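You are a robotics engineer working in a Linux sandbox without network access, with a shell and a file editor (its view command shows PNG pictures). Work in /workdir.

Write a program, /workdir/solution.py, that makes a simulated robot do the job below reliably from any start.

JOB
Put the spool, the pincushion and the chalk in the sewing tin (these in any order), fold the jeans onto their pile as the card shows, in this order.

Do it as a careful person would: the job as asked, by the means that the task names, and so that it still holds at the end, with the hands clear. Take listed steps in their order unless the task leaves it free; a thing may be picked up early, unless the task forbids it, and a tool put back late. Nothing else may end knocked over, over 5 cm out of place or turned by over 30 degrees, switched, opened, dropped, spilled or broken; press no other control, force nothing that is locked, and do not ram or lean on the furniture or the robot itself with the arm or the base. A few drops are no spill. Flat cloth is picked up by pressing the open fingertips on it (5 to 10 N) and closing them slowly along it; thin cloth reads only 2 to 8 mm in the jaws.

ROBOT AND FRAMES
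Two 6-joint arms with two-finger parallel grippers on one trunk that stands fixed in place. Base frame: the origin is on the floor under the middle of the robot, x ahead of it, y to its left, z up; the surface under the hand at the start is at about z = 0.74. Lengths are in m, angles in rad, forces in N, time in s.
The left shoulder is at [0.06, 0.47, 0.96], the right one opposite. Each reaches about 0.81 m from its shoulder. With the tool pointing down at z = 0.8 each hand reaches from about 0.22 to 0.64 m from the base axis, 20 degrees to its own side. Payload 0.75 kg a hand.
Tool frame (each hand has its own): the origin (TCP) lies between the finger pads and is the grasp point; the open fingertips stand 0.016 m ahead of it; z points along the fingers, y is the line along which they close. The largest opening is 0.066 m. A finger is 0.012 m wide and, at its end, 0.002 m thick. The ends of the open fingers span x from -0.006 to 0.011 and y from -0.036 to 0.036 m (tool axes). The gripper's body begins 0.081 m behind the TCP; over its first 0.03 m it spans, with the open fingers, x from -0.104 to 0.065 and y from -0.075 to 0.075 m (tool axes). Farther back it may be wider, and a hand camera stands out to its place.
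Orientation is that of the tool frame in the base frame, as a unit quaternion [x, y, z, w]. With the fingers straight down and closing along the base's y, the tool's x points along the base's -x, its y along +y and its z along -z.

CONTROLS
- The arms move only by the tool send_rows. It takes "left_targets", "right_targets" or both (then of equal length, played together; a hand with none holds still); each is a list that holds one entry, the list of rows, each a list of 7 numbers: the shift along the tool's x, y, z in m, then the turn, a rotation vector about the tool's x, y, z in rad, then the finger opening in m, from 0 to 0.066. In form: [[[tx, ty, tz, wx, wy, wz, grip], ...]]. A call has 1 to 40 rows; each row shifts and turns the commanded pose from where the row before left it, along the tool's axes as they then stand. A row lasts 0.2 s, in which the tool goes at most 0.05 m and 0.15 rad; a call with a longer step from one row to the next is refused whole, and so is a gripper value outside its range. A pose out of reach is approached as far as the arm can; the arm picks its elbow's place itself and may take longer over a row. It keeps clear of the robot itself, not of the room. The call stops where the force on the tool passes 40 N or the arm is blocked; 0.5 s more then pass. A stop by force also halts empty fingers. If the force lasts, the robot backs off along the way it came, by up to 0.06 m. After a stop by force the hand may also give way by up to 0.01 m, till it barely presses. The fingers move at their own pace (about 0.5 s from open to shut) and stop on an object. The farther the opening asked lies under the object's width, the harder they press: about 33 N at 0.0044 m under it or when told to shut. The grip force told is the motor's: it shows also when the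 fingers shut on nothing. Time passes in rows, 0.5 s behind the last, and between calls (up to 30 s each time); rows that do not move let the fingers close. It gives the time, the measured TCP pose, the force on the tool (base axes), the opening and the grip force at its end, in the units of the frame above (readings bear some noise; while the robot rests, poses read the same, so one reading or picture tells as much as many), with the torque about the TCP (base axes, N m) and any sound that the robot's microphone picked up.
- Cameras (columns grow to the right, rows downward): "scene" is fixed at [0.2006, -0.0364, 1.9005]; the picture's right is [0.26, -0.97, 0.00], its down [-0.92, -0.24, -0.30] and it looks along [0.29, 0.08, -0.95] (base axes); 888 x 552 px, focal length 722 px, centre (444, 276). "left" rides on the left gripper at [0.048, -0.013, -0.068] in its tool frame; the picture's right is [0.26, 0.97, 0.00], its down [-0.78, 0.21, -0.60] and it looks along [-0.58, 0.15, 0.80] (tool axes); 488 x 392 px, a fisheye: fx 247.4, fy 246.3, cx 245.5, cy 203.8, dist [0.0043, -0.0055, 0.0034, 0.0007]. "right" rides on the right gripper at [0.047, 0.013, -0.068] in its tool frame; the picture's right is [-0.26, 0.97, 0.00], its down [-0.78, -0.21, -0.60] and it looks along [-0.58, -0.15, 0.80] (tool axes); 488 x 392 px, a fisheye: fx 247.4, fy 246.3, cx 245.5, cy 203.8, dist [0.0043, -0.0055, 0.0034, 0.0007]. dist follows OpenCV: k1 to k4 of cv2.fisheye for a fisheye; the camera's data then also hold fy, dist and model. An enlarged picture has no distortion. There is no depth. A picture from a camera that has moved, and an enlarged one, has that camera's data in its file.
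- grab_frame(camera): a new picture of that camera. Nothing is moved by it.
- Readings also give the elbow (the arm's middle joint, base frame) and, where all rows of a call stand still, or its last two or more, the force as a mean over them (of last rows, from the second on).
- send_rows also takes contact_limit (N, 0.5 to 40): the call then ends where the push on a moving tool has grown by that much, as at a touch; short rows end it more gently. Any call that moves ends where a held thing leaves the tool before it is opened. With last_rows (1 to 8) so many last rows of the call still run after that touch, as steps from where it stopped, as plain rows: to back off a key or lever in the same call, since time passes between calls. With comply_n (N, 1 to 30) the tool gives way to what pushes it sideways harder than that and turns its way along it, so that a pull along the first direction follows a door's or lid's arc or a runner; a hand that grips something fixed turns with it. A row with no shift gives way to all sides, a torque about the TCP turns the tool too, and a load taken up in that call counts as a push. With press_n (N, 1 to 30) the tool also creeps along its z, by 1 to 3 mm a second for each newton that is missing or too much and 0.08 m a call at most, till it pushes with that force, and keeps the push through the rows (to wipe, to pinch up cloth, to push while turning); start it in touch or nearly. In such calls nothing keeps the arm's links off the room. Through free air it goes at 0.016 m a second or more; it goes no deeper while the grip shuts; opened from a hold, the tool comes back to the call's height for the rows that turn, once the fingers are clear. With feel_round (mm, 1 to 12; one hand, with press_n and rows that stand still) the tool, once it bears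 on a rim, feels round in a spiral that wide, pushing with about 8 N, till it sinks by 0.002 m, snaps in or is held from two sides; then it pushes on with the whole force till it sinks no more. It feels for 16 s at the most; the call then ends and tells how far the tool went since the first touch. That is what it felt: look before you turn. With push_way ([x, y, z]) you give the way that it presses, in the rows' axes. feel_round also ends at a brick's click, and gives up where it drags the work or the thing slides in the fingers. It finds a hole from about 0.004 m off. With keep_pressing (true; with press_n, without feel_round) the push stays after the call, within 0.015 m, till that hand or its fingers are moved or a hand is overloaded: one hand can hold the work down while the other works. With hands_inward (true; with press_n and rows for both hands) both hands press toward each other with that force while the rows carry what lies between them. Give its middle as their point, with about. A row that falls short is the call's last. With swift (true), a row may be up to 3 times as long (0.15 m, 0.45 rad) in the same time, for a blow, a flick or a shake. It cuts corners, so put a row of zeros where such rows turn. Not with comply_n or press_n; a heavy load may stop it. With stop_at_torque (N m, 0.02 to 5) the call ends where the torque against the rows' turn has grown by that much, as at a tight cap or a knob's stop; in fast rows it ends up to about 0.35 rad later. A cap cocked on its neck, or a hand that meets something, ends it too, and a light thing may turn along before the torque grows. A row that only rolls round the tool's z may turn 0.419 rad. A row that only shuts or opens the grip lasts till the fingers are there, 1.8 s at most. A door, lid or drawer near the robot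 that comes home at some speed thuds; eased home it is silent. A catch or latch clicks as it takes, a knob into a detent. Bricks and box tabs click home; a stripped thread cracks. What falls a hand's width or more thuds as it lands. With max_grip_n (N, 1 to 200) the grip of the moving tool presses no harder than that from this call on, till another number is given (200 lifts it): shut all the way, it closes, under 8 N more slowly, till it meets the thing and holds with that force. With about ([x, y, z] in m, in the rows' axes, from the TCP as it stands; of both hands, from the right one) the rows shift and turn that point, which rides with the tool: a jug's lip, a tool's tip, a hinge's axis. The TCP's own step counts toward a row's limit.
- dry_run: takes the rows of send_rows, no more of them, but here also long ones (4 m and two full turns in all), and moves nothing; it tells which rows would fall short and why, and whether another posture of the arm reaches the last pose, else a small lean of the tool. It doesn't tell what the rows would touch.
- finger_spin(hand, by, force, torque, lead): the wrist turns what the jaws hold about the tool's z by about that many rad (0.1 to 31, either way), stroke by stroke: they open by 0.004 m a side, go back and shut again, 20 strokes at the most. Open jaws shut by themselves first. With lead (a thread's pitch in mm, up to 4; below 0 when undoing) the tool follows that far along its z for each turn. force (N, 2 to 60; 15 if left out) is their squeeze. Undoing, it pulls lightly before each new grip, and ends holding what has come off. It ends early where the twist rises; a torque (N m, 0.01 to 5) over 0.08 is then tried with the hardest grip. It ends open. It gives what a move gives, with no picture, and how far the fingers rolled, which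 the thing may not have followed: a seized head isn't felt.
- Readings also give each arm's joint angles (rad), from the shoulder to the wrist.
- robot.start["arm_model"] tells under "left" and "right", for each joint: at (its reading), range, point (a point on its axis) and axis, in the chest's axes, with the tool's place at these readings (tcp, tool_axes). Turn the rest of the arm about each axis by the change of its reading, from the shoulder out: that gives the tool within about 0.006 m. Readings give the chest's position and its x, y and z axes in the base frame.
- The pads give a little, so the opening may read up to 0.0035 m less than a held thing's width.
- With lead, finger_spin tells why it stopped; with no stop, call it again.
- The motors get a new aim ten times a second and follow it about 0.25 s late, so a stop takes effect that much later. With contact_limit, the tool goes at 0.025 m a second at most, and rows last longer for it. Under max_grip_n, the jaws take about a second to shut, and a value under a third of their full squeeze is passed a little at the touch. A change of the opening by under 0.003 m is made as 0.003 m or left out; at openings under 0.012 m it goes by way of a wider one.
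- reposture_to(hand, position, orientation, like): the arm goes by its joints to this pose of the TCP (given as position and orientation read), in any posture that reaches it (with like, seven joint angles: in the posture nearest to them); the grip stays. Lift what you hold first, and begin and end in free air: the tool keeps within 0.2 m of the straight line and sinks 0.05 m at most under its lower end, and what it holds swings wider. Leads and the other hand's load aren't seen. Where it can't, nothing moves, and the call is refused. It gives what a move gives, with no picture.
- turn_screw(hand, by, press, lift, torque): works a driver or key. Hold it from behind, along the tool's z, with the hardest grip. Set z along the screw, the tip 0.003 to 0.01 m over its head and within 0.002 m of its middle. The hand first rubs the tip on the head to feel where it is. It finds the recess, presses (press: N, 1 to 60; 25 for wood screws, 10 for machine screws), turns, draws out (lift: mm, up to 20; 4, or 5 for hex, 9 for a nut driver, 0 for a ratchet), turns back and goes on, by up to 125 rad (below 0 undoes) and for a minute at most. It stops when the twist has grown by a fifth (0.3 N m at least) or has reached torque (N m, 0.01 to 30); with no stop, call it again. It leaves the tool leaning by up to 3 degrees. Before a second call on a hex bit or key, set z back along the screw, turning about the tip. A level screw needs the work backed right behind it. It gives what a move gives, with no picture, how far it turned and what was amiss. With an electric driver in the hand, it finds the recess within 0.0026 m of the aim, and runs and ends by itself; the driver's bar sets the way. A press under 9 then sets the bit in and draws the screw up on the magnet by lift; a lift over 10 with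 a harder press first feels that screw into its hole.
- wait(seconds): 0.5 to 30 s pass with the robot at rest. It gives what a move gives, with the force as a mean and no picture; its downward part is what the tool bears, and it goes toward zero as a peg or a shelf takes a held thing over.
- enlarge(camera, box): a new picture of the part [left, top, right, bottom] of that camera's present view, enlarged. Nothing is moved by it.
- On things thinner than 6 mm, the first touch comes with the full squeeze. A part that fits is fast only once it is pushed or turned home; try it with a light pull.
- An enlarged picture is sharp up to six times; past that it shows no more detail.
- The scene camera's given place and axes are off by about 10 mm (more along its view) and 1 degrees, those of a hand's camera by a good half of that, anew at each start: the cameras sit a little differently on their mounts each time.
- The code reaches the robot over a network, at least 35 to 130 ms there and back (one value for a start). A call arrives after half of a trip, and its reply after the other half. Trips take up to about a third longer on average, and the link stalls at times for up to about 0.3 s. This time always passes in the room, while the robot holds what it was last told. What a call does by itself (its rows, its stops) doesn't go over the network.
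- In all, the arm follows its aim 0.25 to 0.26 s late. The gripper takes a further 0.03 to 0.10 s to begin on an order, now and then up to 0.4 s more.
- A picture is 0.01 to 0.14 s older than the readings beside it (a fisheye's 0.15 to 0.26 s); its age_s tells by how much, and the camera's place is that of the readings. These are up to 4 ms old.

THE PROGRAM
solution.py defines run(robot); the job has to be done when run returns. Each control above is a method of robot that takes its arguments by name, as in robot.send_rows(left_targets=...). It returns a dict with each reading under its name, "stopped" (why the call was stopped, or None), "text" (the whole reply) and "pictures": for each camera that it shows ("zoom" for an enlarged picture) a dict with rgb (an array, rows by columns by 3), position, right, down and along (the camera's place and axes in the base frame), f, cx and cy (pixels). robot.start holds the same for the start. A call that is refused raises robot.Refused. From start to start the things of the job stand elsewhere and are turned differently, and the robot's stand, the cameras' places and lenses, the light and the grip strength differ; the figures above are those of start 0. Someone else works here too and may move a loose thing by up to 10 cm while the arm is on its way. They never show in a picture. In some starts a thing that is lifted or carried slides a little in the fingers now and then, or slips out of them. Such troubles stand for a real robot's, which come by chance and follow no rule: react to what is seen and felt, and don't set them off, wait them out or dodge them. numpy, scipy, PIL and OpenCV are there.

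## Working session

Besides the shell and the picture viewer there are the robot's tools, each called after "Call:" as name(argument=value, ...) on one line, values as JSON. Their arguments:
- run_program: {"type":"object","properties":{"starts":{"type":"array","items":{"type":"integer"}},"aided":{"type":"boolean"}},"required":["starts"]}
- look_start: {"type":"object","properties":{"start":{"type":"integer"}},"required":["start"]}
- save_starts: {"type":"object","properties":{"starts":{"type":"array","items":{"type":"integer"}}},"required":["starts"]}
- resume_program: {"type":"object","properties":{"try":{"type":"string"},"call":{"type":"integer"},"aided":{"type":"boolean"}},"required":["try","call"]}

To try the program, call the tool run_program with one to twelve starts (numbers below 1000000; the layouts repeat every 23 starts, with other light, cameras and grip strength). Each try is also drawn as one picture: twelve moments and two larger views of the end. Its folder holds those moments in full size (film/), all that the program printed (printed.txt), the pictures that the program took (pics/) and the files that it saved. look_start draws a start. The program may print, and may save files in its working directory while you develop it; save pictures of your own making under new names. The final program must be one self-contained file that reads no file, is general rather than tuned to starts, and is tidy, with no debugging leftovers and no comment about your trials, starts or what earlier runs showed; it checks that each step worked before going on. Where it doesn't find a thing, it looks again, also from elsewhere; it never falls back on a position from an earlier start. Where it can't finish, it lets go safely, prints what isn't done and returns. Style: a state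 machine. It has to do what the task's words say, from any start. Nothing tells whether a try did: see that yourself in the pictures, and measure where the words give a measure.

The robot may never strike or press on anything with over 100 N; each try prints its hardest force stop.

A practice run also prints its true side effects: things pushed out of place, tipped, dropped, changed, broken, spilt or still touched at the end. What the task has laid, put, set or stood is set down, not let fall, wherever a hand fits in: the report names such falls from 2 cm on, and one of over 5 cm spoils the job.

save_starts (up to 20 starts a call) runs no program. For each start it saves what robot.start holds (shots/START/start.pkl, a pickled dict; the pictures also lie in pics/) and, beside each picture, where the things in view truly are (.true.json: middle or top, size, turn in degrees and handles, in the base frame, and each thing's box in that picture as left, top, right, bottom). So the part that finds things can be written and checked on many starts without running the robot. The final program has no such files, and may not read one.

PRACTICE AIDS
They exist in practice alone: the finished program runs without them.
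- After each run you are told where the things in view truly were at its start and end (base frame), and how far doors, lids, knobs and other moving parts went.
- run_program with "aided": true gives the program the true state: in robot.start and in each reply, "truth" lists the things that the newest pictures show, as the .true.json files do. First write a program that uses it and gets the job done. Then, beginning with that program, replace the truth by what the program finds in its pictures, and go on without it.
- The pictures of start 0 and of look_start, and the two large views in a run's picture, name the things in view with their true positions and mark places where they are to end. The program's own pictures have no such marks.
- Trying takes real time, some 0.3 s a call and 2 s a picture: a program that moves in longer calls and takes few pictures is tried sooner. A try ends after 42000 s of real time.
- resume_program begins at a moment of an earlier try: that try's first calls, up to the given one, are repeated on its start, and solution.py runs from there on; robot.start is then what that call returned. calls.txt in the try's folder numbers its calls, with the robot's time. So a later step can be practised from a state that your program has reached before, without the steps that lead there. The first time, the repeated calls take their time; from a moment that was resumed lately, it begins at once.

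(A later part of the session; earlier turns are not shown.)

```bash
cd /workdir && wc -l dev/*.py && cat dev/p5_grasp.py
```

```text
    73 dev/core0.py
    86 dev/dbg.py
    25 dev/e1.py
    21 dev/e2.py
    26 dev/e2b.py
    42 dev/e3.py
    60 dev/e4.py
    19 dev/e5.py
   125 dev/e6.py
    89 dev/e7.py
   511 dev/p1_base.py
   160 dev/p2_motion.py
   198 dev/p3_cloth.py
   183 dev/p4_things.py
   122 dev/p5_grasp.py
   640 dev/p6_job.py
    53 dev/vis0.py
  2433 total


# ---------------------------------------------------------------- handling the small things

SQUEEZE = 12
CARRYING = TABLE + 0.08
# Points of the open hand that come near the table, in the tool frame: fingers, camera and body.
HAND_POINTS = np.array([(x, y * side, z) for side in (-1, 1) for x, y, z in (
    (0.002, 0.036, 0.016), (0.002, 0.044, -0.005), (0.002, 0.052, -0.025),
    (0.06, 0.02, -0.06), (0.065, 0.075, -0.081))])


def distance_to(outline, point):
    """How far a point lies outside an outline; below zero inside it."""
    return -cv2.pointPolygonTest(np.float32(outline), (float(point[0]), float(point[1])), True)


def rectangle(frame, half):
    return frame.out(np.array([(-1, -1), (1, -1), (1, 1), (-1, 1)]) * half)


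def crowding(tip, axes, obstacles):
    """By how much the open hand lacks room among the obstacles, each (outline, top)."""
    points = tip + (HAND_POINTS - TIP) @ axes.T
    return max([0.012 - distance_to(outline, point) for outline, top in obstacles
                for point in points if point[2] < top + 0.004] + [0.0])


def staging(arm, point, z=TABLE + 0.15):
    """A place between the shoulder and the point, from which the hand goes out to it past the card."""
    point = np.asarray(point)[:2]
    return at_height(point - direction(arm.outward(point)) * max(0.0, point[0] - 0.53), z)


class Grasp:
    """A hold on a small thing with level jaws, leaned along the camera's heading as the reach needs.

    The jaws stand square to a thing's sides, unless they can only get at it askew.
    """

    def __init__(self, arm, thing, obstacles, least_lean=0):
        self.arm, self.side, self.thing = arm, arm.side, thing
        outward = arm.outward(thing.place)
        if thing.shape.is_round:
            stances = [(twist, 0) for twist in range(-90, 91, 10)]
        else:
            stances = [(wrap(thing.frame.yaw + square + skew - outward), skew)
                       for square in range(0, 360, 90) for skew in range(-30, 31, 15)]
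        choices = []
        for twist, skew in stances:
            yaw = outward + twist
            span = thing.width_along(yaw + 90)
            lean = next((lean for lean in range(least_lean, 46, 2) if self.feasible(yaw, lean)), None)
            if lean is not None and abs(twist) < 100 and span < 0.056:
                cost = lean + 0.15 * abs(twist) + 2 * abs(skew) + 1000 * span
                choices.append((cost + 3000 * crowding(*self.pose(yaw, lean), obstacles), yaw, lean, skew))
        if not choices:
            raise Failed(f"the {thing.name} is out of the {arm.side} arm's reach")
        _, self.yaw, self.lean, skew = min(choices)
        if FORCE_SKEW and not thing.shape.is_round: _, self.yaw, self.lean, skew = min(c for c in choices if abs(c[3]) == FORCE_SKEW)  #D
        self.tip, self.axes = self.pose(self.yaw, self.lean)
        self.width = thing.width_along(self.yaw - skew + 90) / np.cos(np.radians(skew))
        self.length = thing.width_along(self.yaw)
        self.in_hand = None

    def feasible(self, yaw, lean):
        """Whether the arm reaches this pose with some way to spare; at the greatest lean, with none."""
        tip, axes = self.pose(yaw, lean)
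        spare = np.interp(lean, (36, 44), (0.012, 0.0))
        return self.arm.reaches(tip + spare * at_height(direction(self.arm.outward(tip)), 0.8), axes)

    def pose(self, yaw, lean):
        """The hand's pose with its fingertips just off the ground and its pads on the thing."""
        thing = self.thing
        clearance = 0.004 if thing.ground < TABLE + 0.005 else 0.006
        ahead = (thing.shape.grip_height - clearance) * np.tan(np.radians(lean))
        tip = at_height(thing.place + ahead * direction(yaw), thing.ground + clearance)
        return tip, pointing_down(yaw, lean, yaw)

    def hover(self, height):
        return self.tip + at_height(-0.03 * direction(self.yaw), height), self.axes

    def tip_for(self, place, ground, yaw):
        """Where the fingertips are while the held thing rests at this place."""
        ahead = (self.tip[:2] - self.thing.place) @ direction(self.yaw)
        return at_height(place + ahead * direction(yaw), ground + self.tip[2] - self.thing.ground)

    def thing_at(self, place, yaw):
        return self.thing.carried(Frame(self.thing.place, self.yaw), Frame(place, yaw))

    def close(self, body):
        """Shut the fingers gently and note how the thing sits in them; tell whether it is there."""
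        body.grip(self.side, 0.0, max_grip_n=SQUEEZE)
        self.tip, self.axes = body.pose(self.side)
        points = np.c_[self.thing.outline(), self.thing.shape.points[:, 2] + self.thing.ground]
        middle = points.mean(0)
        self.in_hand = (middle + 1.25 * (points - middle) - self.tip) @ self.axes
        return self.holds(body)

    def look(self, body):
        """The hand's picture without the held thing."""
        view = body.look(self.side)
        tip, axes = body.pose(self.side)
        view.hide(tip + self.in_hand @ axes.T)
        return view

    def holds(self, body):
        return abs(body.width(self.side) - self.width) < 0.011


def lean_needed(arm, place):
    """How far the fingers must lean outward to touch the table at this place."""
    yaw = arm.outward(place)
    tip = at_height(place + 0.015 * direction(yaw), TABLE + 0.01)
    return next((lean for lean in range(0, 46, 2) if arm.reaches(tip, pointing_down(yaw, lean, yaw))), 46)


def free_stretch(tin, inside):
    """The near and the far end, along the tin's frame, of the longest stretch that is still free."""
    spans = sorted((x.min(), x.max()) for x in (tin.into(thing.outline())[:, 0] for thing in inside))
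    ends = np.r_[-TIN_INSIDE[0], np.ravel(spans), TIN_INSIDE[0]].reshape(-1, 2)
    return max(ends, key=lambda stretch: stretch[1] - stretch[0])
```

```bash
cd /workdir && cat dev/p6_job.py
```

```text
# ---------------------------------------------------------------- the job

class Job:
    """The state machine. Each state does one step, checks it and gives the state that comes next."""

    def __init__(self, robot):
        self.body = Body(robot)
        self.arms = self.body.arms
        self.tries = Counter()
        self.left_to_do = [*THINGS, "jeans"]
        self.seen = {}                  # the last sighting of the tin and of each small thing
        self.jeans = self.pile = None   # frames
        self.name = self.grasp = None   # the small thing in hand
        self.ends = None                # of the folded jeans: the one at the right, the one at the left
        self.bundle = self.size = self.hold = None

    def run(self):
        state = self.calibrate
        while state is not None:
            say(f"== {state.__name__} {self.name} t={self.body.reply['clock']:.0f}")  #D
            if state.__name__ == STOP_AT: return self.park()  #D
            state = state()

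    def attempt(self, step, limit):
        """Count a try at a step; give the number of earlier ones."""
        self.tries[step] += 1
        if self.tries[step] > limit:
            raise Failed(f"could not {step}")
        return self.tries[step] - 1

    # ------------------------------------------------ looking about

    def survey(self, shift=0.0):
        """Pictures of the table from all round, by each hand's camera."""
        body, views = self.body, {side: [] for side in SIDES}
        body.move({side: (at_height(body.pose(side)[0], 0.99),) for side in SIDES})
        for tip, *stance in SURVEY:
            poses = {side: survey_pose(side, np.add(tip, (0, 0, shift)), *stance) for side in SIDES}
            for side, view in body.look_from(poses).items():
                views[side].append(view)
        return views

    def withdraw(self, *sides):
        """Lift the hands straight up, then take them to their own sides, out of each other's way."""
        body = self.body
        paths = {}
        for side in sides:
            tip = body.pose(side)[0]
            stops = [(at_height(tip, max(tip[2], TABLE + 0.13)),), (staging(self.arms[side], tip, TABLE + 0.2),),
                     (np.array([0.34, 0.44 * OUTWARD[side], 0.99]), pointing_down(), OPEN)]
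            paths[side] = body.route(side, stops, step=0.044)
        body.follow(paths)

    def ground_at(self, view, pixel, height):
        """The level that a thing stands on, seen at this pixel so high above it."""
        grounds = [(rectangle(self.pile, PILE_HALF), PILE_TOP), (self.jeans.out(SPREAD), TABLE + 0.008)]
        if "tin" in self.seen:
            grounds.append((rectangle(self.seen["tin"].frame, TIN_INSIDE), TIN_FLOOR))
        return next((z for outline, z in grounds if distance_to(outline, view.onto(pixel, z + height)) < 0), TABLE)

    def sight(self, name, views, farthest=0.6, known=None):
        """Note the best sighting of a thing in these views, and give it; None if they don't show it."""
        ground_at = (lambda *_: TABLE) if name == "tin" else self.ground_at
        found = [spot(view, name, ground_at, farthest, known) for view in views]
        found = [(s.fit - 0.5 * np.linalg.norm(at_height(s.place, TABLE) - view.place), s)
                 for s, view in zip(found, views) if s]
        if not found:
            say('   no', name)  #D
            return None
        self.seen[name] = max(found, key=lambda pair: pair[0])[1]
        seen_truth(self.body, self.seen[name])  #D
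        return self.seen[name]

    def search(self, name):
        """Find a thing that isn't where it was, by turns with the fixed camera and from all round."""
        self.seen.pop(name, None)
        self.withdraw(*SIDES)
        while name not in self.seen:
            earlier = self.attempt(f"find the {name}", 8)
            if earlier % 2 == 0:
                view = self.body.look("scene")
                keep('search', view)  #D
                self.sight(name, [view], farthest=2.0)
            else:
                self.sight(name, sum(self.survey(0.01 * earlier).values(), []))
                self.withdraw(*SIDES)

    def in_tin(self, name):
        if name not in self.seen or "tin" not in self.seen:
            return False
        return (np.abs(self.seen["tin"].frame.into(self.seen[name].place)) < TIN_INSIDE).all()

    def obstacles(self, but):
        """The outline and the top of all that the hand must keep off."""
        others = [(cv2.convexHull(np.float32(s.outline()))[:, 0], s.ground + s.shape.height)
                  for name, s in self.seen.items() if name != but]
        return others + [(rectangle(self.pile, PILE_HALF), PILE_TOP), (self.jeans.out(SPREAD), TABLE + 0.009)]

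    def calibrate(self):
        """Calibrate arms and cameras on the spread jeans, and see where everything else is."""
        views = self.survey(0.02 * self.attempt("find the spread jeans", 3))
        self.jeans, share = calibrate_arms(list(self.arms.values()), views)
        dev_calibrated(self, views, share)  #D
        if share < 0.45:
            return self.calibrate
        self.body.scene_pose = calibrate_scene(View(self.body.robot.start["pictures"]["scene"]), self.jeans)
        beyond_hems = Frame(self.jeans.out((-0.03, -0.22)), self.jeans.yaw)
        box = Footprint(views["right"], beyond_hems, (0.28, 0.21), [PILE_TOP - 0.01],
                        lambda local: local[..., 1] < 0.15).box(np.arange(-45, 45))
        if box is None:
            return self.calibrate
        self.pile = box[0]
        pile_truth(self, box[1])  #D
        for name in ("tin", *THINGS):
            self.sight(name, views["left"] + views["right"])
        self.withdraw(*SIDES)
        return self.check_tin

    # ------------------------------------------------ the sewing things

    def hand_for(self, name):
        """The hand that takes a thing: the left, which reaches the tin, unless the right does much better."""
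        left, right = (lean_needed(self.arms[side], self.seen[name].place) for side in SIDES)
        return "left" if left <= max(30, right) else "right"

    def choose_thing(self):
        """Go on with the thing nearest to the left shoulder."""
        waiting = [name for name in THINGS if name in self.left_to_do]
        for name in waiting:
            if name not in self.seen:
                self.search(name)
        shoulder = self.arms["left"].shoulder[:2]
        self.name = min(waiting, key=lambda name: np.linalg.norm(self.seen[name].place - shoulder))
        return self.check_tin if self.in_tin(self.name) else self.approach_thing

    def handover_place(self):
        """The place on the bare table between the legs that both arms reach best."""
        places = self.jeans.out([(0.0, v) for v in np.arange(0.12, 0.33, 0.02)])
        left, right = (self.arms[side] for side in SIDES)
        return min(places, key=lambda place: max(lean_needed(left, place) + 6, lean_needed(right, place)))

    def plan_grasp(self):
        side = self.hand_for(self.name)
        least_lean = lean_needed(self.arms[side], self.handover_place()) if side == "right" else 0
        return Grasp(self.arms[side], self.seen[self.name], self.obstacles(but=self.name), least_lean)

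    def approach_thing(self):
        """Hover over the thing until a fresh look finds it where the hand is set to take it."""
        body, name = self.body, self.name
        earlier = self.attempt(f"take hold of the {name}", 16)
        grasp = self.plan_grasp()
        side, (tip, axes) = grasp.side, grasp.hover(0.075 + 0.01 * (earlier // 2 % 3))
        other = SIDES[side == "left"]
        if abs(body.pose(other)[0][1]) < 0.3:
            self.withdraw(other)
        if np.linalg.norm(body.pose(side)[0] - tip) > 0.15:
            body.move({side: (staging(self.arms[side], tip), axes, OPEN)}, step=0.044)
        view = body.look_from({side: (tip, axes)})[side]
        keep('hover', view); show(body, 'hover', [side])  #D
        if not self.sight(name, [view]):
            self.search(name)
            return self.choose_thing
        self.grasp = self.plan_grasp()
        if self.in_tin(name):
            return self.check_tin
        steady = self.grasp.side == side and np.linalg.norm(self.grasp.tip - grasp.tip) < 0.02
        return self.take_thing if steady and abs(self.grasp.yaw - grasp.yaw) < 25 else self.approach_thing

    def take_thing(self):
        """Go down round the thing and shut the fingers; the opening tells whether it is in them."""
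        body, grasp, side = self.body, self.grasp, self.grasp.side
        over = grasp.tip + (grasp.thing.shape.height + 0.012) * UP
        body.move({side: (over, grasp.axes, OPEN)}, step=0.025)
        body.settle(side, over, grasp.axes)
        stopped = body.move({side: (grasp.tip, grasp.axes)}, step=0.015)
        blocked = stopped or body.pose(side)[0][2] > grasp.tip[2] + 0.008
        show(body, 'down', [side]); say('   aim', grasp.tip, 'yaw', round(grasp.yaw), 'lean', grasp.lean, 'width', round(grasp.width, 3), 'blocked', blocked)  #D
        if not blocked:
            body.settle(side, grasp.tip, grasp.axes)
            show(body, 'settled', [side]); keep('down', body.look(side))  #D
            if grasp.close(body):
                show(body, 'shut', [side]); seen_truth(body, grasp.thing)  #D
                return self.stow_thing if side == "left" else self.pass_thing
            body.grip(side, OPEN)
        body.move({side: (at_height(body.pose(side)[0], over[2] + 0.02),)}, step=0.025)
        return self.approach_thing

    def carry(self, place, axes, z=CARRYING):
        """Lift the held thing and bring it over this place; tell whether it is still held."""
        body, side = self.body, self.grasp.side
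        start = body.pose(side)[0]
        lift = max(CARRYING, self.grasp.tip[2] + 0.03)
        stops = [(at_height(start, lift),), (staging(self.arms[side], start, lift),),
                 (at_height(place, max(z, lift)), axes)]
        path = body.route(side, stops, step=0.03)
        stopped = body.follow({side: path + path[-1:] * 2})
        show(body, 'carried', [side])  #D
        return not stopped and self.grasp.holds(body)

    def set_down(self, entry, tip, axes, slack):
        """Lower the held thing at `entry`, shift it to `tip` and let go once it rests there.

        Tell whether it did: it is kept if it meets something more than `slack` above its place.
        """
        body, side = self.body, self.grasp.side
        for goal in (entry + 0.05 * UP, entry + 0.012 * UP, tip + 0.012 * UP):
            if np.linalg.norm(goal - body.pose(side)[0]) > 0.007:
                if body.move({side: (goal, axes)}, step=0.015) or not self.grasp.holds(body):
                    return False
                body.settle(side, at_height(goal, body.pose(side)[0][2]), axes)
            show(body, 'lowered', [side])  #D
        body.follow({side: body.line(side, rows=10)}, press_n=6, push_way=[float(x) for x in -axes[2]])
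        show(body, 'touched', [side]); say('   aim', tip); keep('touched', body.look(side)); say('   true', body.robot.known[self.name] if body.robot.known else '')  #D
        if body.pose(side)[0][2] > tip[2] + slack or not self.grasp.holds(body):
            return False
        self.release()
        return True

    def release(self):
        """Open the fingers a little and draw them off the thing."""
        body, side = self.body, self.grasp.side
        body.grip(side, min(OPEN, body.width(side) + 0.014))
        tip, axes = body.pose(side)
        back = tip - 0.03 * axes[:, 2]
        body.follow({side: body.route(side, [(back,), (at_height(back, CARRYING),)], step=0.02)})

    def after_mishap(self, again):
        """Where a carried thing didn't get down: the same step again, or a search if the hold is lost."""
        body, side = self.body, self.grasp.side
        body.grip(side, 0.0)
        if self.grasp.holds(body):
            return again
        if body.width(side) > 0.005:
            self.put_down(side)
        self.search(self.name)
        return self.choose_thing

    def pass_thing(self):
        """Set the thing down where the left hand can take it."""
        grasp = self.grasp
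        self.attempt(f"pass the {self.name} to the left hand", 5)
        place = self.handover_place()
        yaw = self.arms["right"].outward(place)
        tip, axes = grasp.tip_for(place, TABLE, yaw), pointing_down(yaw, grasp.lean, yaw)
        if not (self.carry(tip, axes) and self.set_down(tip, tip, axes, slack=0.03)):
            return self.after_mishap(self.pass_thing)
        self.seen[self.name] = grasp.thing_at(place, yaw)
        return self.approach_thing

    def tin_frame(self):
        """The tin's frame, heading along its length away from the robot."""
        frame = self.seen["tin"].frame
        return Frame(frame.origin, wrap(frame.yaw + 30, 180) - 30)

    def sight_tin(self, views, **options):
        """Look for the tin; if it is seen elsewhere than before, what is in it has gone along."""
        before, inside = self.tin_frame(), [name for name in THINGS if self.in_tin(name)]
        found = self.sight("tin", views, **options)
        for name in inside:
            self.seen[name] = self.seen[name].carried(before, self.tin_frame())
        return found

    def stow_thing(self):
        """Bring the thing over the tin, see that this hasn't moved and set the thing down in it.

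        It goes down where there is room to spare. If more are to come, it is then moved up to the far end.
        """
        grasp, tin, known = self.grasp, self.tin_frame(), self.seen["tin"]
        self.attempt(f"bring the {self.name} over the tin", 12)
        lean = min(grasp.lean, max(26, grasp.lean - 12))
        axes = pointing_down(tin.yaw, lean, tin.yaw)
        lookout = tin.out((0.04 * (self.tries["see the tin"] % 3) - 0.035 - 0.001 * lean, 0.0))
        if not self.carry(lookout, axes, CARRYING + 0.02):
            return self.after_mishap(self.stow_thing)
        view = grasp.look(self.body)
        keep('tin', view)  #D
        found = self.sight_tin([view], known=known) or self.sight_tin([self.body.look("scene")], farthest=2.0)
        if found is None:
            self.attempt("see the tin", 6)
        if found is not known:
            return self.stow_thing
        earlier = self.attempt(f"put the {self.name} in the tin", 6)
        stowed = [self.seen[name] for name in THINGS if name not in self.left_to_do]
        near, far = free_stretch(tin, stowed) + np.array([0.5, -0.5]) * grasp.length
        entry = max(far - 0.025, (near + far) / 2) + (0.0, -0.008, 0.008)[earlier % 3]
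        end = max(entry, far - 0.003) if len(stowed) < len(THINGS) - 1 else entry
        say('   slot', round(near, 3), round(entry, 3), round(end, 3), round(far, 3), [(s.name, tin.into(s.place)) for s in stowed])  #D
        tips = [grasp.tip_for(tin.out((along, 0.0)), TIN_FLOOR, tin.yaw) for along in (entry, end)]
        if not self.set_down(*tips, axes, slack=0.006 + 0.006 * earlier):
< truncated lines 292-385 >
... v + (0.003 if at_hip else -0.003)))
        end[0] = max(end[0], NEAREST)
        keep('Lapex' + hold.side[0], view); say('   shift', hold.side, round(shift, 4), 'held', u, v, 'aim', self.jeans.into(end))  #D
        twist = 15 * at_hip + hold.twist * np.clip((end[0] - NEAREST - 0.008) / 0.04, 0, 1)
        profile = [(0.4, TABLE + 0.008 + (0.55 if at_hip else 0.44) * u), (0.75, TABLE + 0.008 + 0.28 * u),
                   (1, TABLE + 0.02)]
        axes = pointing_down(self.jeans.yaw - 90 * OUTWARD[hold.side] - twist)
        return arc(self.body, hold.side, end, profile, axes, rows=6)

    def see_end(self, view, place, outward):
        """The middle of the end of the folded jeans near this place, and whether that is sure.

        If it isn't, the place given is the one to look at next.
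        """
        frame = Frame(place, outward)
        end = Footprint([view], frame, (0.09, 0.13), [TABLE + 0.01], lambda local: local[..., 0] < -0.02).end()
        keep('end', view); say('   end', outward > 0, 'expected', place, 'found', end and (frame.into(end[0]), round(end[1] - outward, 1), round(end[2], 3)))  #D
        if end is None:
            return frame.out((-0.08, 0.0)), False
        return end[0], abs(frame.into(end[0])[0]) < 0.07

    def find_ends(self):
        """See where the two ends of the folded jeans lie; their distance tells what to do next."""
        self.attempt("see both ends of the jeans", 16)
        views = self.look_down({"right": self.ends[0], "left": self.ends[1]})
        right, right_sure = self.see_end(views["right"], self.ends[0], self.jeans.yaw - 90)
        left, left_sure = self.see_end(views["left"], self.ends[1], self.jeans.yaw + 90)
        self.ends = right, left
        length = (left - right) @ self.jeans.axes[:, 1]
        say('   length', round(length, 3)); zoom(self.body, 'ends', at_height((left + right) / 2, 0.76), 0.1 + length * 0.45); truth(self.body, 'ends', self.jeans)  #D
        if not (right_sure and left_sure):
            return self.find_ends
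        if length > 0.56:
            return self.fold_hems
        if length > 0.38:
            return self.fold_waist
        raise Failed("the jeans do not lie as they were folded")

    def room_at_waist(self, waist):
        """The gap between the waistband and the tin, which a finger has to get into."""
        return distance_to(rectangle(self.seen["tin"].frame, TIN_INSIDE + 0.003), waist)

    def pull_for_reach(self, side, place, way):
        """How far the jeans must be drawn along `way` for this hand to reach a place on them nearly upright."""
        pulls = np.arange(0.0, 0.16, 0.005)
        return next((pull for pull in pulls if lean_needed(self.arms[side], place + pull * way) <= 10), pulls[-1])

    def fold_hems(self):
        """Fold the hems over to the middle. On the way, draw the jeans off the tin and into reach."""
        body, (hem, waist) = self.body, self.ends
        earlier = self.attempt("fold the hems over", 4)
        strip = Frame(waist, heading(waist - hem) - heading((0.072, LENGTH)))
        along = strip.axes[:, 1]
        tilt = np.interp(distance_to(rectangle(self.pile, PILE_HALF), hem), (0.045, 0.075), (8, 16))
        hold = Pinch(self.arms["right"], hem, strip.yaw + 90, 0.038 + 0.002 * earlier, tilt, thickness=0.012)
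        if pinch(body, [hold], 10):
            body.move({"right": (at_height(hold.held + 0.01 * along, TABLE + 0.06),)}, step=0.03)
        show(body, 'Hlift', ['right'])  #D
        if body.width("right") < (0.003 if earlier < 2 else 0.001):
            put_back(body, [hold])
            return self.find_ends
        landing = np.array([-0.05, -0.272 - (hold.held - hem) @ along])
        back = 0.0
        for _ in range(3):
            pull = max(0.066 - self.room_at_waist(strip.origin),
                       self.pull_for_reach("right", strip.out(landing), -along))
            say('   pull', round(pull, 3), 'room', round(self.room_at_waist(strip.origin), 3))  #D
            if pull < 0.005 and back > 0:
                break
            back = min(0.09, back + max(pull, 0.0) + 0.006)
            body.follow({"right": body.line("right", at_height(hold.held - back * along, TABLE + 0.085), step=0.02),
                         "left": body.line("left", *body.above("left", strip.origin, yaw=strip.yaw))})
            strip = Frame(self.see_end(body.look("left"), strip.origin, strip.yaw + 90)[0], strip.yaw)
        upright = pointing_down(strip.yaw)
        body.move({"right": (at_height(hold.held + (0.068 - back) * along, TABLE + 0.12), upright)}, step=0.03)
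        profile = [(0.3, TABLE + 0.125), (0.55, TABLE + 0.095), (0.8, TABLE + 0.055), (1, TABLE + 0.028)]
        body.follow({"right": arc(body, "right", strip.out(landing), profile, upright)})
        show(body, 'Hdown', ['right'], strip); say('   aim', landing)  #D
        let_go(body, {"right": along})
        self.ends = strip.out((-0.057, -0.465)), strip.origin
        return self.find_ends

    def fold_waist(self):
        """Fold the waistband over until it is flush with the fold at the other end."""
        body, (fold, waist) = self.body, self.ends
        earlier = self.attempt("fold the waistband over", 4)
        strip = Frame(fold, heading(waist - fold) - heading((0.057, 0.468)))
        along = strip.axes[:, 1]
        tilt, depth = ((24, 0.040), (27, 0.036), (22, 0.044), (25, 0.040))[earlier]
        tilt = np.interp(self.room_at_waist(waist), (0.035, 0.06), (16, tilt))
        hold = Pinch(self.arms["left"], waist, strip.yaw - 90, depth, tilt, thickness=0.012, most_sink=0.007)
        if pinch(body, [hold], 9):
            body.move({"left": (at_height(hold.held - 0.015 * along, TABLE + 0.07),)}, step=0.03)
        show(body, 'Wlift', ['left']); say('   room', self.room_at_waist(waist), 'tilt', tilt); keep('Wlift', body.look('left'))  #D
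        if not (0.0035 < body.width("left") < 0.008 or earlier == 3 and has_cloth(body, [hold])):
            put_back(body, [hold])
            return self.find_ends
        landing = np.array([0.05, (waist - hold.held) @ along - 0.02])
        pull = self.pull_for_reach("left", strip.out(landing), along)
        raised = hold.held + (pull - 0.025 if pull else -0.05) * along
        upright = pointing_down(strip.yaw)
        stops = [(at_height(raised, TABLE + 0.125),), (at_height(raised - 0.075 * along, TABLE + 0.175), upright)]
        watch = body.line("right", *body.above("right", fold + (pull - 0.01) * along, yaw=strip.yaw))
        body.follow({"left": body.route("left", stops, step=0.03), "right": watch + watch[-1:]})
        strip = Frame(self.see_end(body.look("right"), fold + pull * along, strip.yaw - 90)[0], strip.yaw)
        show(body, 'Wtop', ['left']); say('   pull', pull); zoom(body, 'Wtop', at_height(strip.out((0, 0.2)), 0.78), 0.3)  #D
        profile = [(0.35, TABLE + 0.175), (0.6, TABLE + 0.125), (0.82, TABLE + 0.07), (1, TABLE + 0.037)]
        body.follow({"left": arc(body, "left", strip.out(landing), profile, upright),
                     "right": body.line("right", at_height(strip.out((0.0, -0.3)), TABLE + 0.2), pointing_down())})
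        show(body, 'Wdown', ['left'], strip); say('   aim', landing)  #D
        let_go(body, {"left": -along}, rise=0.02)
        self.bundle = Frame(strip.out((0.025, 0.115)), strip.yaw - 90)
        return self.measure_bundle

    # ------------------------------------------------ onto the pile

    def measure_bundle(self):
        """Measure the folded jeans; their frame heads toward the waistband."""
        body, guess = self.body, self.bundle
        height = 0.24 + 0.015 * self.attempt("measure the folded jeans", 6)
        body.move({"left": body.above("left", guess.out((-0.125, 0.0)), yaw=guess.yaw + 90)})
        views = []
        for across in (0.105, -0.035):
            places = {"left": guess.out((-0.125, across)), "right": guess.out((0.125, across))}
            views += self.look_down(places, height, guess.yaw + 90).values()
        levels = TABLE + np.array([0.008, 0.02, 0.032])
        box = Footprint(views, guess, (0.2, 0.15), levels, lambda local: np.abs(local).max(-1) < 0.08).box()
        if box is None:
            return self.measure_bundle
        self.bundle, self.size = box
        [keep('bundle', v) for v in views]; say('   bundle', guess.into(self.bundle.origin), round(self.bundle.yaw - guess.yaw, 1), self.size); truth(body, 'bundle', self.bundle)  #D
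        if self.size[0] > 0.3:
            self.ends = guess.out((0.115, -0.025)), guess.out((-0.35, 0.03))
            return self.find_ends
        if np.linalg.norm(self.bundle.origin - guess.origin) > 0.05:
            return self.measure_bundle
        self.withdraw("left")
        zoom(body, 'bundlez', at_height(self.bundle.origin, 0.76), 0.2)  #D
        return self.measure_pile

    def outline_at_pile(self, levels):
        """The denim at the pile's place, seen from above each of its corners; later looks are from other heights."""
        height = 0.32 + (0.0, 0.0, 0.03, -0.03)[self.attempt("measure the pile", 8) % 4]
        aims = ((0.15, 0.09), (0.15, -0.09), (-0.05, -0.09), (-0.05, 0.09))
        views = [self.look_down({"right": self.pile.out(aim)}, height, self.pile.yaw)["right"] for aim in aims]
        [keep('pile', v) for v in views]  #D
        return Footprint(views, self.pile, (0.24, 0.21), levels, lambda local: np.abs(local).max(-1) < 0.08)

    def measure_pile(self):
        """See where the pile's edges lie now."""
        box = self.outline_at_pile([PILE_TOP - 0.03, PILE_TOP - 0.008]).box(np.arange(-30, 30, 0.5))
        if box is None:
            return self.measure_pile
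        moved = np.linalg.norm(box[0].origin - self.pile.origin)
        self.pile = box[0]
        pile_truth(self, box[1])  #D
        return self.measure_pile if moved > 0.035 else self.take_bundle

    def take_bundle(self):
        """Pinch all layers at the waistband and lift the bundle till it hangs."""
        body, bundle = self.body, self.bundle
        earlier = self.attempt("take up the folded jeans", 4)
        tilt, depth = ((33, 0.043), (26, 0.05), (38, 0.042), (30, 0.047))[earlier]
        edge = bundle.out((self.size[0] / 2, -0.002))
        hold = Pinch(self.arms["right"], edge, bundle.yaw + 180, depth, tilt, thickness=0.03)
        pinch(body, [hold], 10)
        if body.width("right") < (0.0115 if earlier < 3 else 0.006):
            put_back(body, [hold])
            return self.measure_bundle
        self.hold = hold
        say('   held in bundle', bundle.into(hold.held), 'tip', bundle.into(body.pose('right')[0]), 'tail moved [0. 0.]')  #D
        lifting = [(at_height(hold.held + 0.03 * hold.way, TABLE + 0.1),),
                   (at_height(hold.held + 0.08 * hold.way, TABLE + 0.21), pointing_down(bundle.yaw + 90)),
                   (at_height(hold.held + 0.03 * hold.way, TABLE + 0.28),)]
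        body.follow({"right": body.route("right", lifting, step=0.035)})
        show(body, 'Blift', ['right'])  #D
        if not has_cloth(body, [hold]):
            body.grip("right", OPEN)
            return self.measure_bundle
        return self.lay_bundle

    def lay_bundle(self):
        """Carry the hanging bundle to the pile, and drape it from the near edge to the far one."""
        body, pile = self.body, self.pile
        along, across = self.bundle.into(self.hold.held) + (0.007, 0.0)
        axes = pointing_down(pile.yaw + 90)
        carrying = [(at_height(pile.out((-0.09, 0.15)), PILE_TOP + 0.248), axes),
                    (at_height(pile.out((along - 0.193, across + 0.014)), PILE_TOP + 0.23), axes)]
        draping = [(at_height(pile.out((along - back, across + side)), PILE_TOP + rise), axes)
                   for back, side, rise in DRAPE]
        for stops, step in ((carrying, 0.035), (draping, 0.03)):
            if body.follow({"right": body.route("right", stops, step=step)}) or not has_cloth(body, [self.hold]):
                raise Failed("the folded jeans did not get onto the pile")
            if stops is carrying: show(body, 'Bover', ['right'], pile); zoom(body, 'Bover', at_height(pile.origin, 0.9), 0.25); truth(body, 'Bover', pile)  #D
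        show(body, 'Bdown', ['right'], pile); say('   aim', along, across)  #D
        let_go(body, {"right": pile.axes[:, 0]}, 0.07, rise=0.05)
        return self.pat_waistband

    def pat_waistband(self):
        """Press down the waistband's free corner, where its layers gape."""
        body = self.body
        corner, axes = self.pile.out((0.095, -0.015)), pointing_down(self.pile.yaw)
        say('   before pat'); body.look('right'); truth(body, 'unpatted', self.pile)  #D
        stops = [(at_height(corner, PILE_TOP + height), axes, 0.03) for height in (0.1, 0.05)]
        body.follow({"right": body.route("right", stops, step=0.03)})
        body.follow({"right": body.line("right", rows=12)}, press_n=10)
        show(body, 'pat', ['right'], self.pile)  #D
        body.move({"right": (at_height(body.pose("right")[0], PILE_TOP + 0.12),)}, step=0.03)
        return self.check_pile

    def check_pile(self):
        """See that the jeans keep within the pile's edges as the card asks."""
        box = self.outline_at_pile(PILE_TOP + np.array([0.008, 0.023, 0.038])).box([0])
        if box is None:
            return self.check_pile
        frame, size = box
        overhang = np.max(np.abs(self.pile.into(frame.origin)) + size / 2 - PILE_HALF)
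        say('   final box', self.pile.into(frame.origin), size, 'overhang', overhang)  #D
        dev_final(self)  #D
        if overhang > EDGE_TOLERANCE:
            raise Failed(f"the jeans lie {1000 * overhang:.0f} mm over the pile's edge")
        self.left_to_do.remove("jeans")
        print(f"Done: the things are in the tin, the jeans within {1000 * max(overhang, 0):.0f} mm of the pile.")
        return self.park

    # ------------------------------------------------ the end

    def park(self):
        """The last state: both hands clear."""
        self.withdraw(*SIDES)

    def put_down(self, side):
        """Lower whatever the hand holds onto what lies under it, and open the fingers."""
        body = self.body
        for _ in range(4):
            down = [float(x) for x in -body.pose(side)[1][2]]
            body.follow({side: body.line(side, rows=20)}, press_n=5, push_way=down)
        body.grip(side, OPEN)

    def let_go_safely(self):
        for side in SIDES:
            if self.arms[side].grip == 0.0:
                self.put_down(side)
        self.park()


def run(robot):
    robot = Tap(robot)  #D
    job = Job(robot)
    try:
        job.run()
    except Exception as trouble:    # a failed step, a refused call or a picture that makes no sense
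        say('FAILED', traceback.format_exc())  #D
        print(f"Stopped: {trouble}. Not done: {', '.join(job.left_to_do)}.")
        job.let_go_safely()
    finally: dev_end(job)  #D
```

```bash
cd /workdir && sed -n 288,388p dev/p6_job.py
```

```text
        end = max(entry, far - 0.003) if len(stowed) < len(THINGS) - 1 else entry
        say('   slot', round(near, 3), round(entry, 3), round(end, 3), round(far, 3), [(s.name, tin.into(s.place)) for s in stowed])  #D
        tips = [grasp.tip_for(tin.out((along, 0.0)), TIN_FLOOR, tin.yaw) for along in (entry, end)]
        if not self.set_down(*tips, axes, slack=0.006 + 0.006 * earlier):
            return self.after_mishap(self.stow_thing)
        self.seen[self.name] = grasp.thing_at(tin.out((end, 0.0)), tin.yaw)
        return self.check_tin

    def check_tin(self):
        """Look into the tin from above and note which of the things are in it."""
        self.attempt("get all three things into the tin", 14)
        if "tin" not in self.seen:
            self.search("tin")
        tin = self.tin_frame()
        views = [self.body.look_from({"left": self.body.above("left", tin.out(aim), 0.25, tin.yaw)})["left"]
                 for aim in ((-0.01, -0.05), (0.03, 0.0))]
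        for v in views: keep('check', v)  #D
        if not self.sight_tin(views[1:]):
            del self.seen["tin"]
        if "tin" not in self.seen or np.linalg.norm(self.seen["tin"].place - tin.origin) > 0.03:
            return self.check_tin
        for name in THINGS:
            if not self.sight(name, views, farthest=0.35) and self.in_tin(name):
                say('   covers', name, [covers_tin_floor(view, self.seen[name].place) for view in views])  #D
                if not any(covers_tin_floor(view, self.seen[name].place) for view in views):
                    del self.seen[name]
        self.left_to_do = [name for name in THINGS if not self.in_tin(name)] + ["jeans"]
        return self.choose_thing if len(self.left_to_do) > 1 else self.find_jeans

    # ------------------------------------------------ folding

    def look_down(self, places, height=0.24, yaw=None):
        """A picture from above {side: place} with each of these hands."""
        yaw = self.jeans.yaw if yaw is None else yaw
        poses = {side: self.body.above(side, place, height, yaw) for side, place in places.items()}
        return self.body.look_from(poses)

    def find_jeans(self):
        """See where the spread jeans lie now."""
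        height = 0.26 + 0.02 * self.attempt("find the jeans spread out", 5)
        views = []
        for u in (-0.06, 0.08):
            places = {"left": self.jeans.out((u, 0.55)), "right": self.jeans.out((u, 0.1))}
            views += self.look_down(places, height).values()
        jeans, share = find_spread(views, self.jeans)
        say('   spread', self.jeans.into(jeans.origin), round(jeans.yaw - self.jeans.yaw, 1), round(share, 2)); [keep('spread', v) for v in views]  #D
        if share < 0.6:
            return self.find_jeans
        self.jeans = jeans
        return self.fold_legs

    def fold_legs(self):
        """Take the far leg at hip and hem and lay it on the near one."""
        body, jeans = self.body, self.jeans
        press = 6 + 2 * self.attempt("lay one leg on the other", 3)
        hip, hem = (jeans.out((outer_edge(v), v)) for v in (0.55, 0.03))
        holds = [Pinch(self.arms["left"], hip, jeans.yaw + 195, depth=0.028, tilt=3, thickness=0.008),
                 Pinch(self.arms["right"], hem, jeans.yaw + 180, depth=0.025, tilt=3, thickness=0.008)]
        if HIP: holds[0] = hip_variant(self, hip)  #D
        if pinch(body, holds, press):
            body.follow({hold.side: self.raise_leg(hold) for hold in holds})
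        show(body, 'Lapex'); truth(body, 'Lapex', jeans)  #D
        if not has_cloth(body, holds):
            put_back(body, holds)
            return self.find_jeans
        body.follow({hold.side: self.lower_leg(hold) for hold in holds})
        show(body, 'Ldown', J=jeans)  #D
        let_go(body, {side: direction(jeans.yaw + 180) for side in SIDES})
        return self.check_legs

    def check_legs(self):
        """See that the far leg has left its place, at the hip and at the hem."""
        jeans = self.jeans
        views = self.look_down({"left": jeans.out((0.02, 0.53)), "right": jeans.out((0.02, 0.1))})
        for side, v in (("left", 0.52), ("right", 0.08)):
            places = jeans.out(np.mgrid[0.07:0.16:0.01, v - 0.07:v + 0.07:0.01].reshape(2, -1).T)
            keep('legs', views[side]); say('   far leg', side, denim_share([views[side]], places))  #D
            if denim_share([views[side]], places) > 0.2:
                return self.find_jeans
        self.ends = jeans.out((-0.135, 0.0)), jeans.out((-0.063, LENGTH))
        return self.find_ends

    def raise_leg(self, hold):
        """The path from the far leg's outer seam to above the jeans' centre line."""
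        u, v = self.jeans.into(hold.held)
        top = 0.75 if hold.side == "left" else 0.62
        profile = [(share, TABLE + 0.008 + rise * u) for share, rise in ((0.2, 0.38), (0.55, top), (1, top))]
        axes = pointing_down(self.jeans.yaw - 90 * OUTWARD[hold.side])
        path = arc(self.body, hold.side, self.jeans.out((0.03 * u, v)), profile, axes, rows=6)
        return path + path[-1:]

    def lower_leg(self, hold):
        """The path on to the near leg's outer seam, where the hand's camera now sees it."""
        u, v = self.jeans.into(hold.held)
        at_hip = hold.side == "left"
        view = self.body.look(hold.side)
        shift = near_seam_shift(view, self.jeans, v)
        end = self.jeans.out((shift - u + (0.004 if at_hip else -0.010), v + (0.003 if at_hip else -0.003)))
        end[0] = max(end[0], NEAREST)
        keep('Lapex' + hold.side[0], view); say('   shift', hold.side, round(shift, 4), 'held', u, v, 'aim', self.jeans.into(end))  #D
        twist = 15 * at_hip + hold.twist * np.clip((end[0] - NEAREST - 0.008) / 0.04, 0, 1)
```

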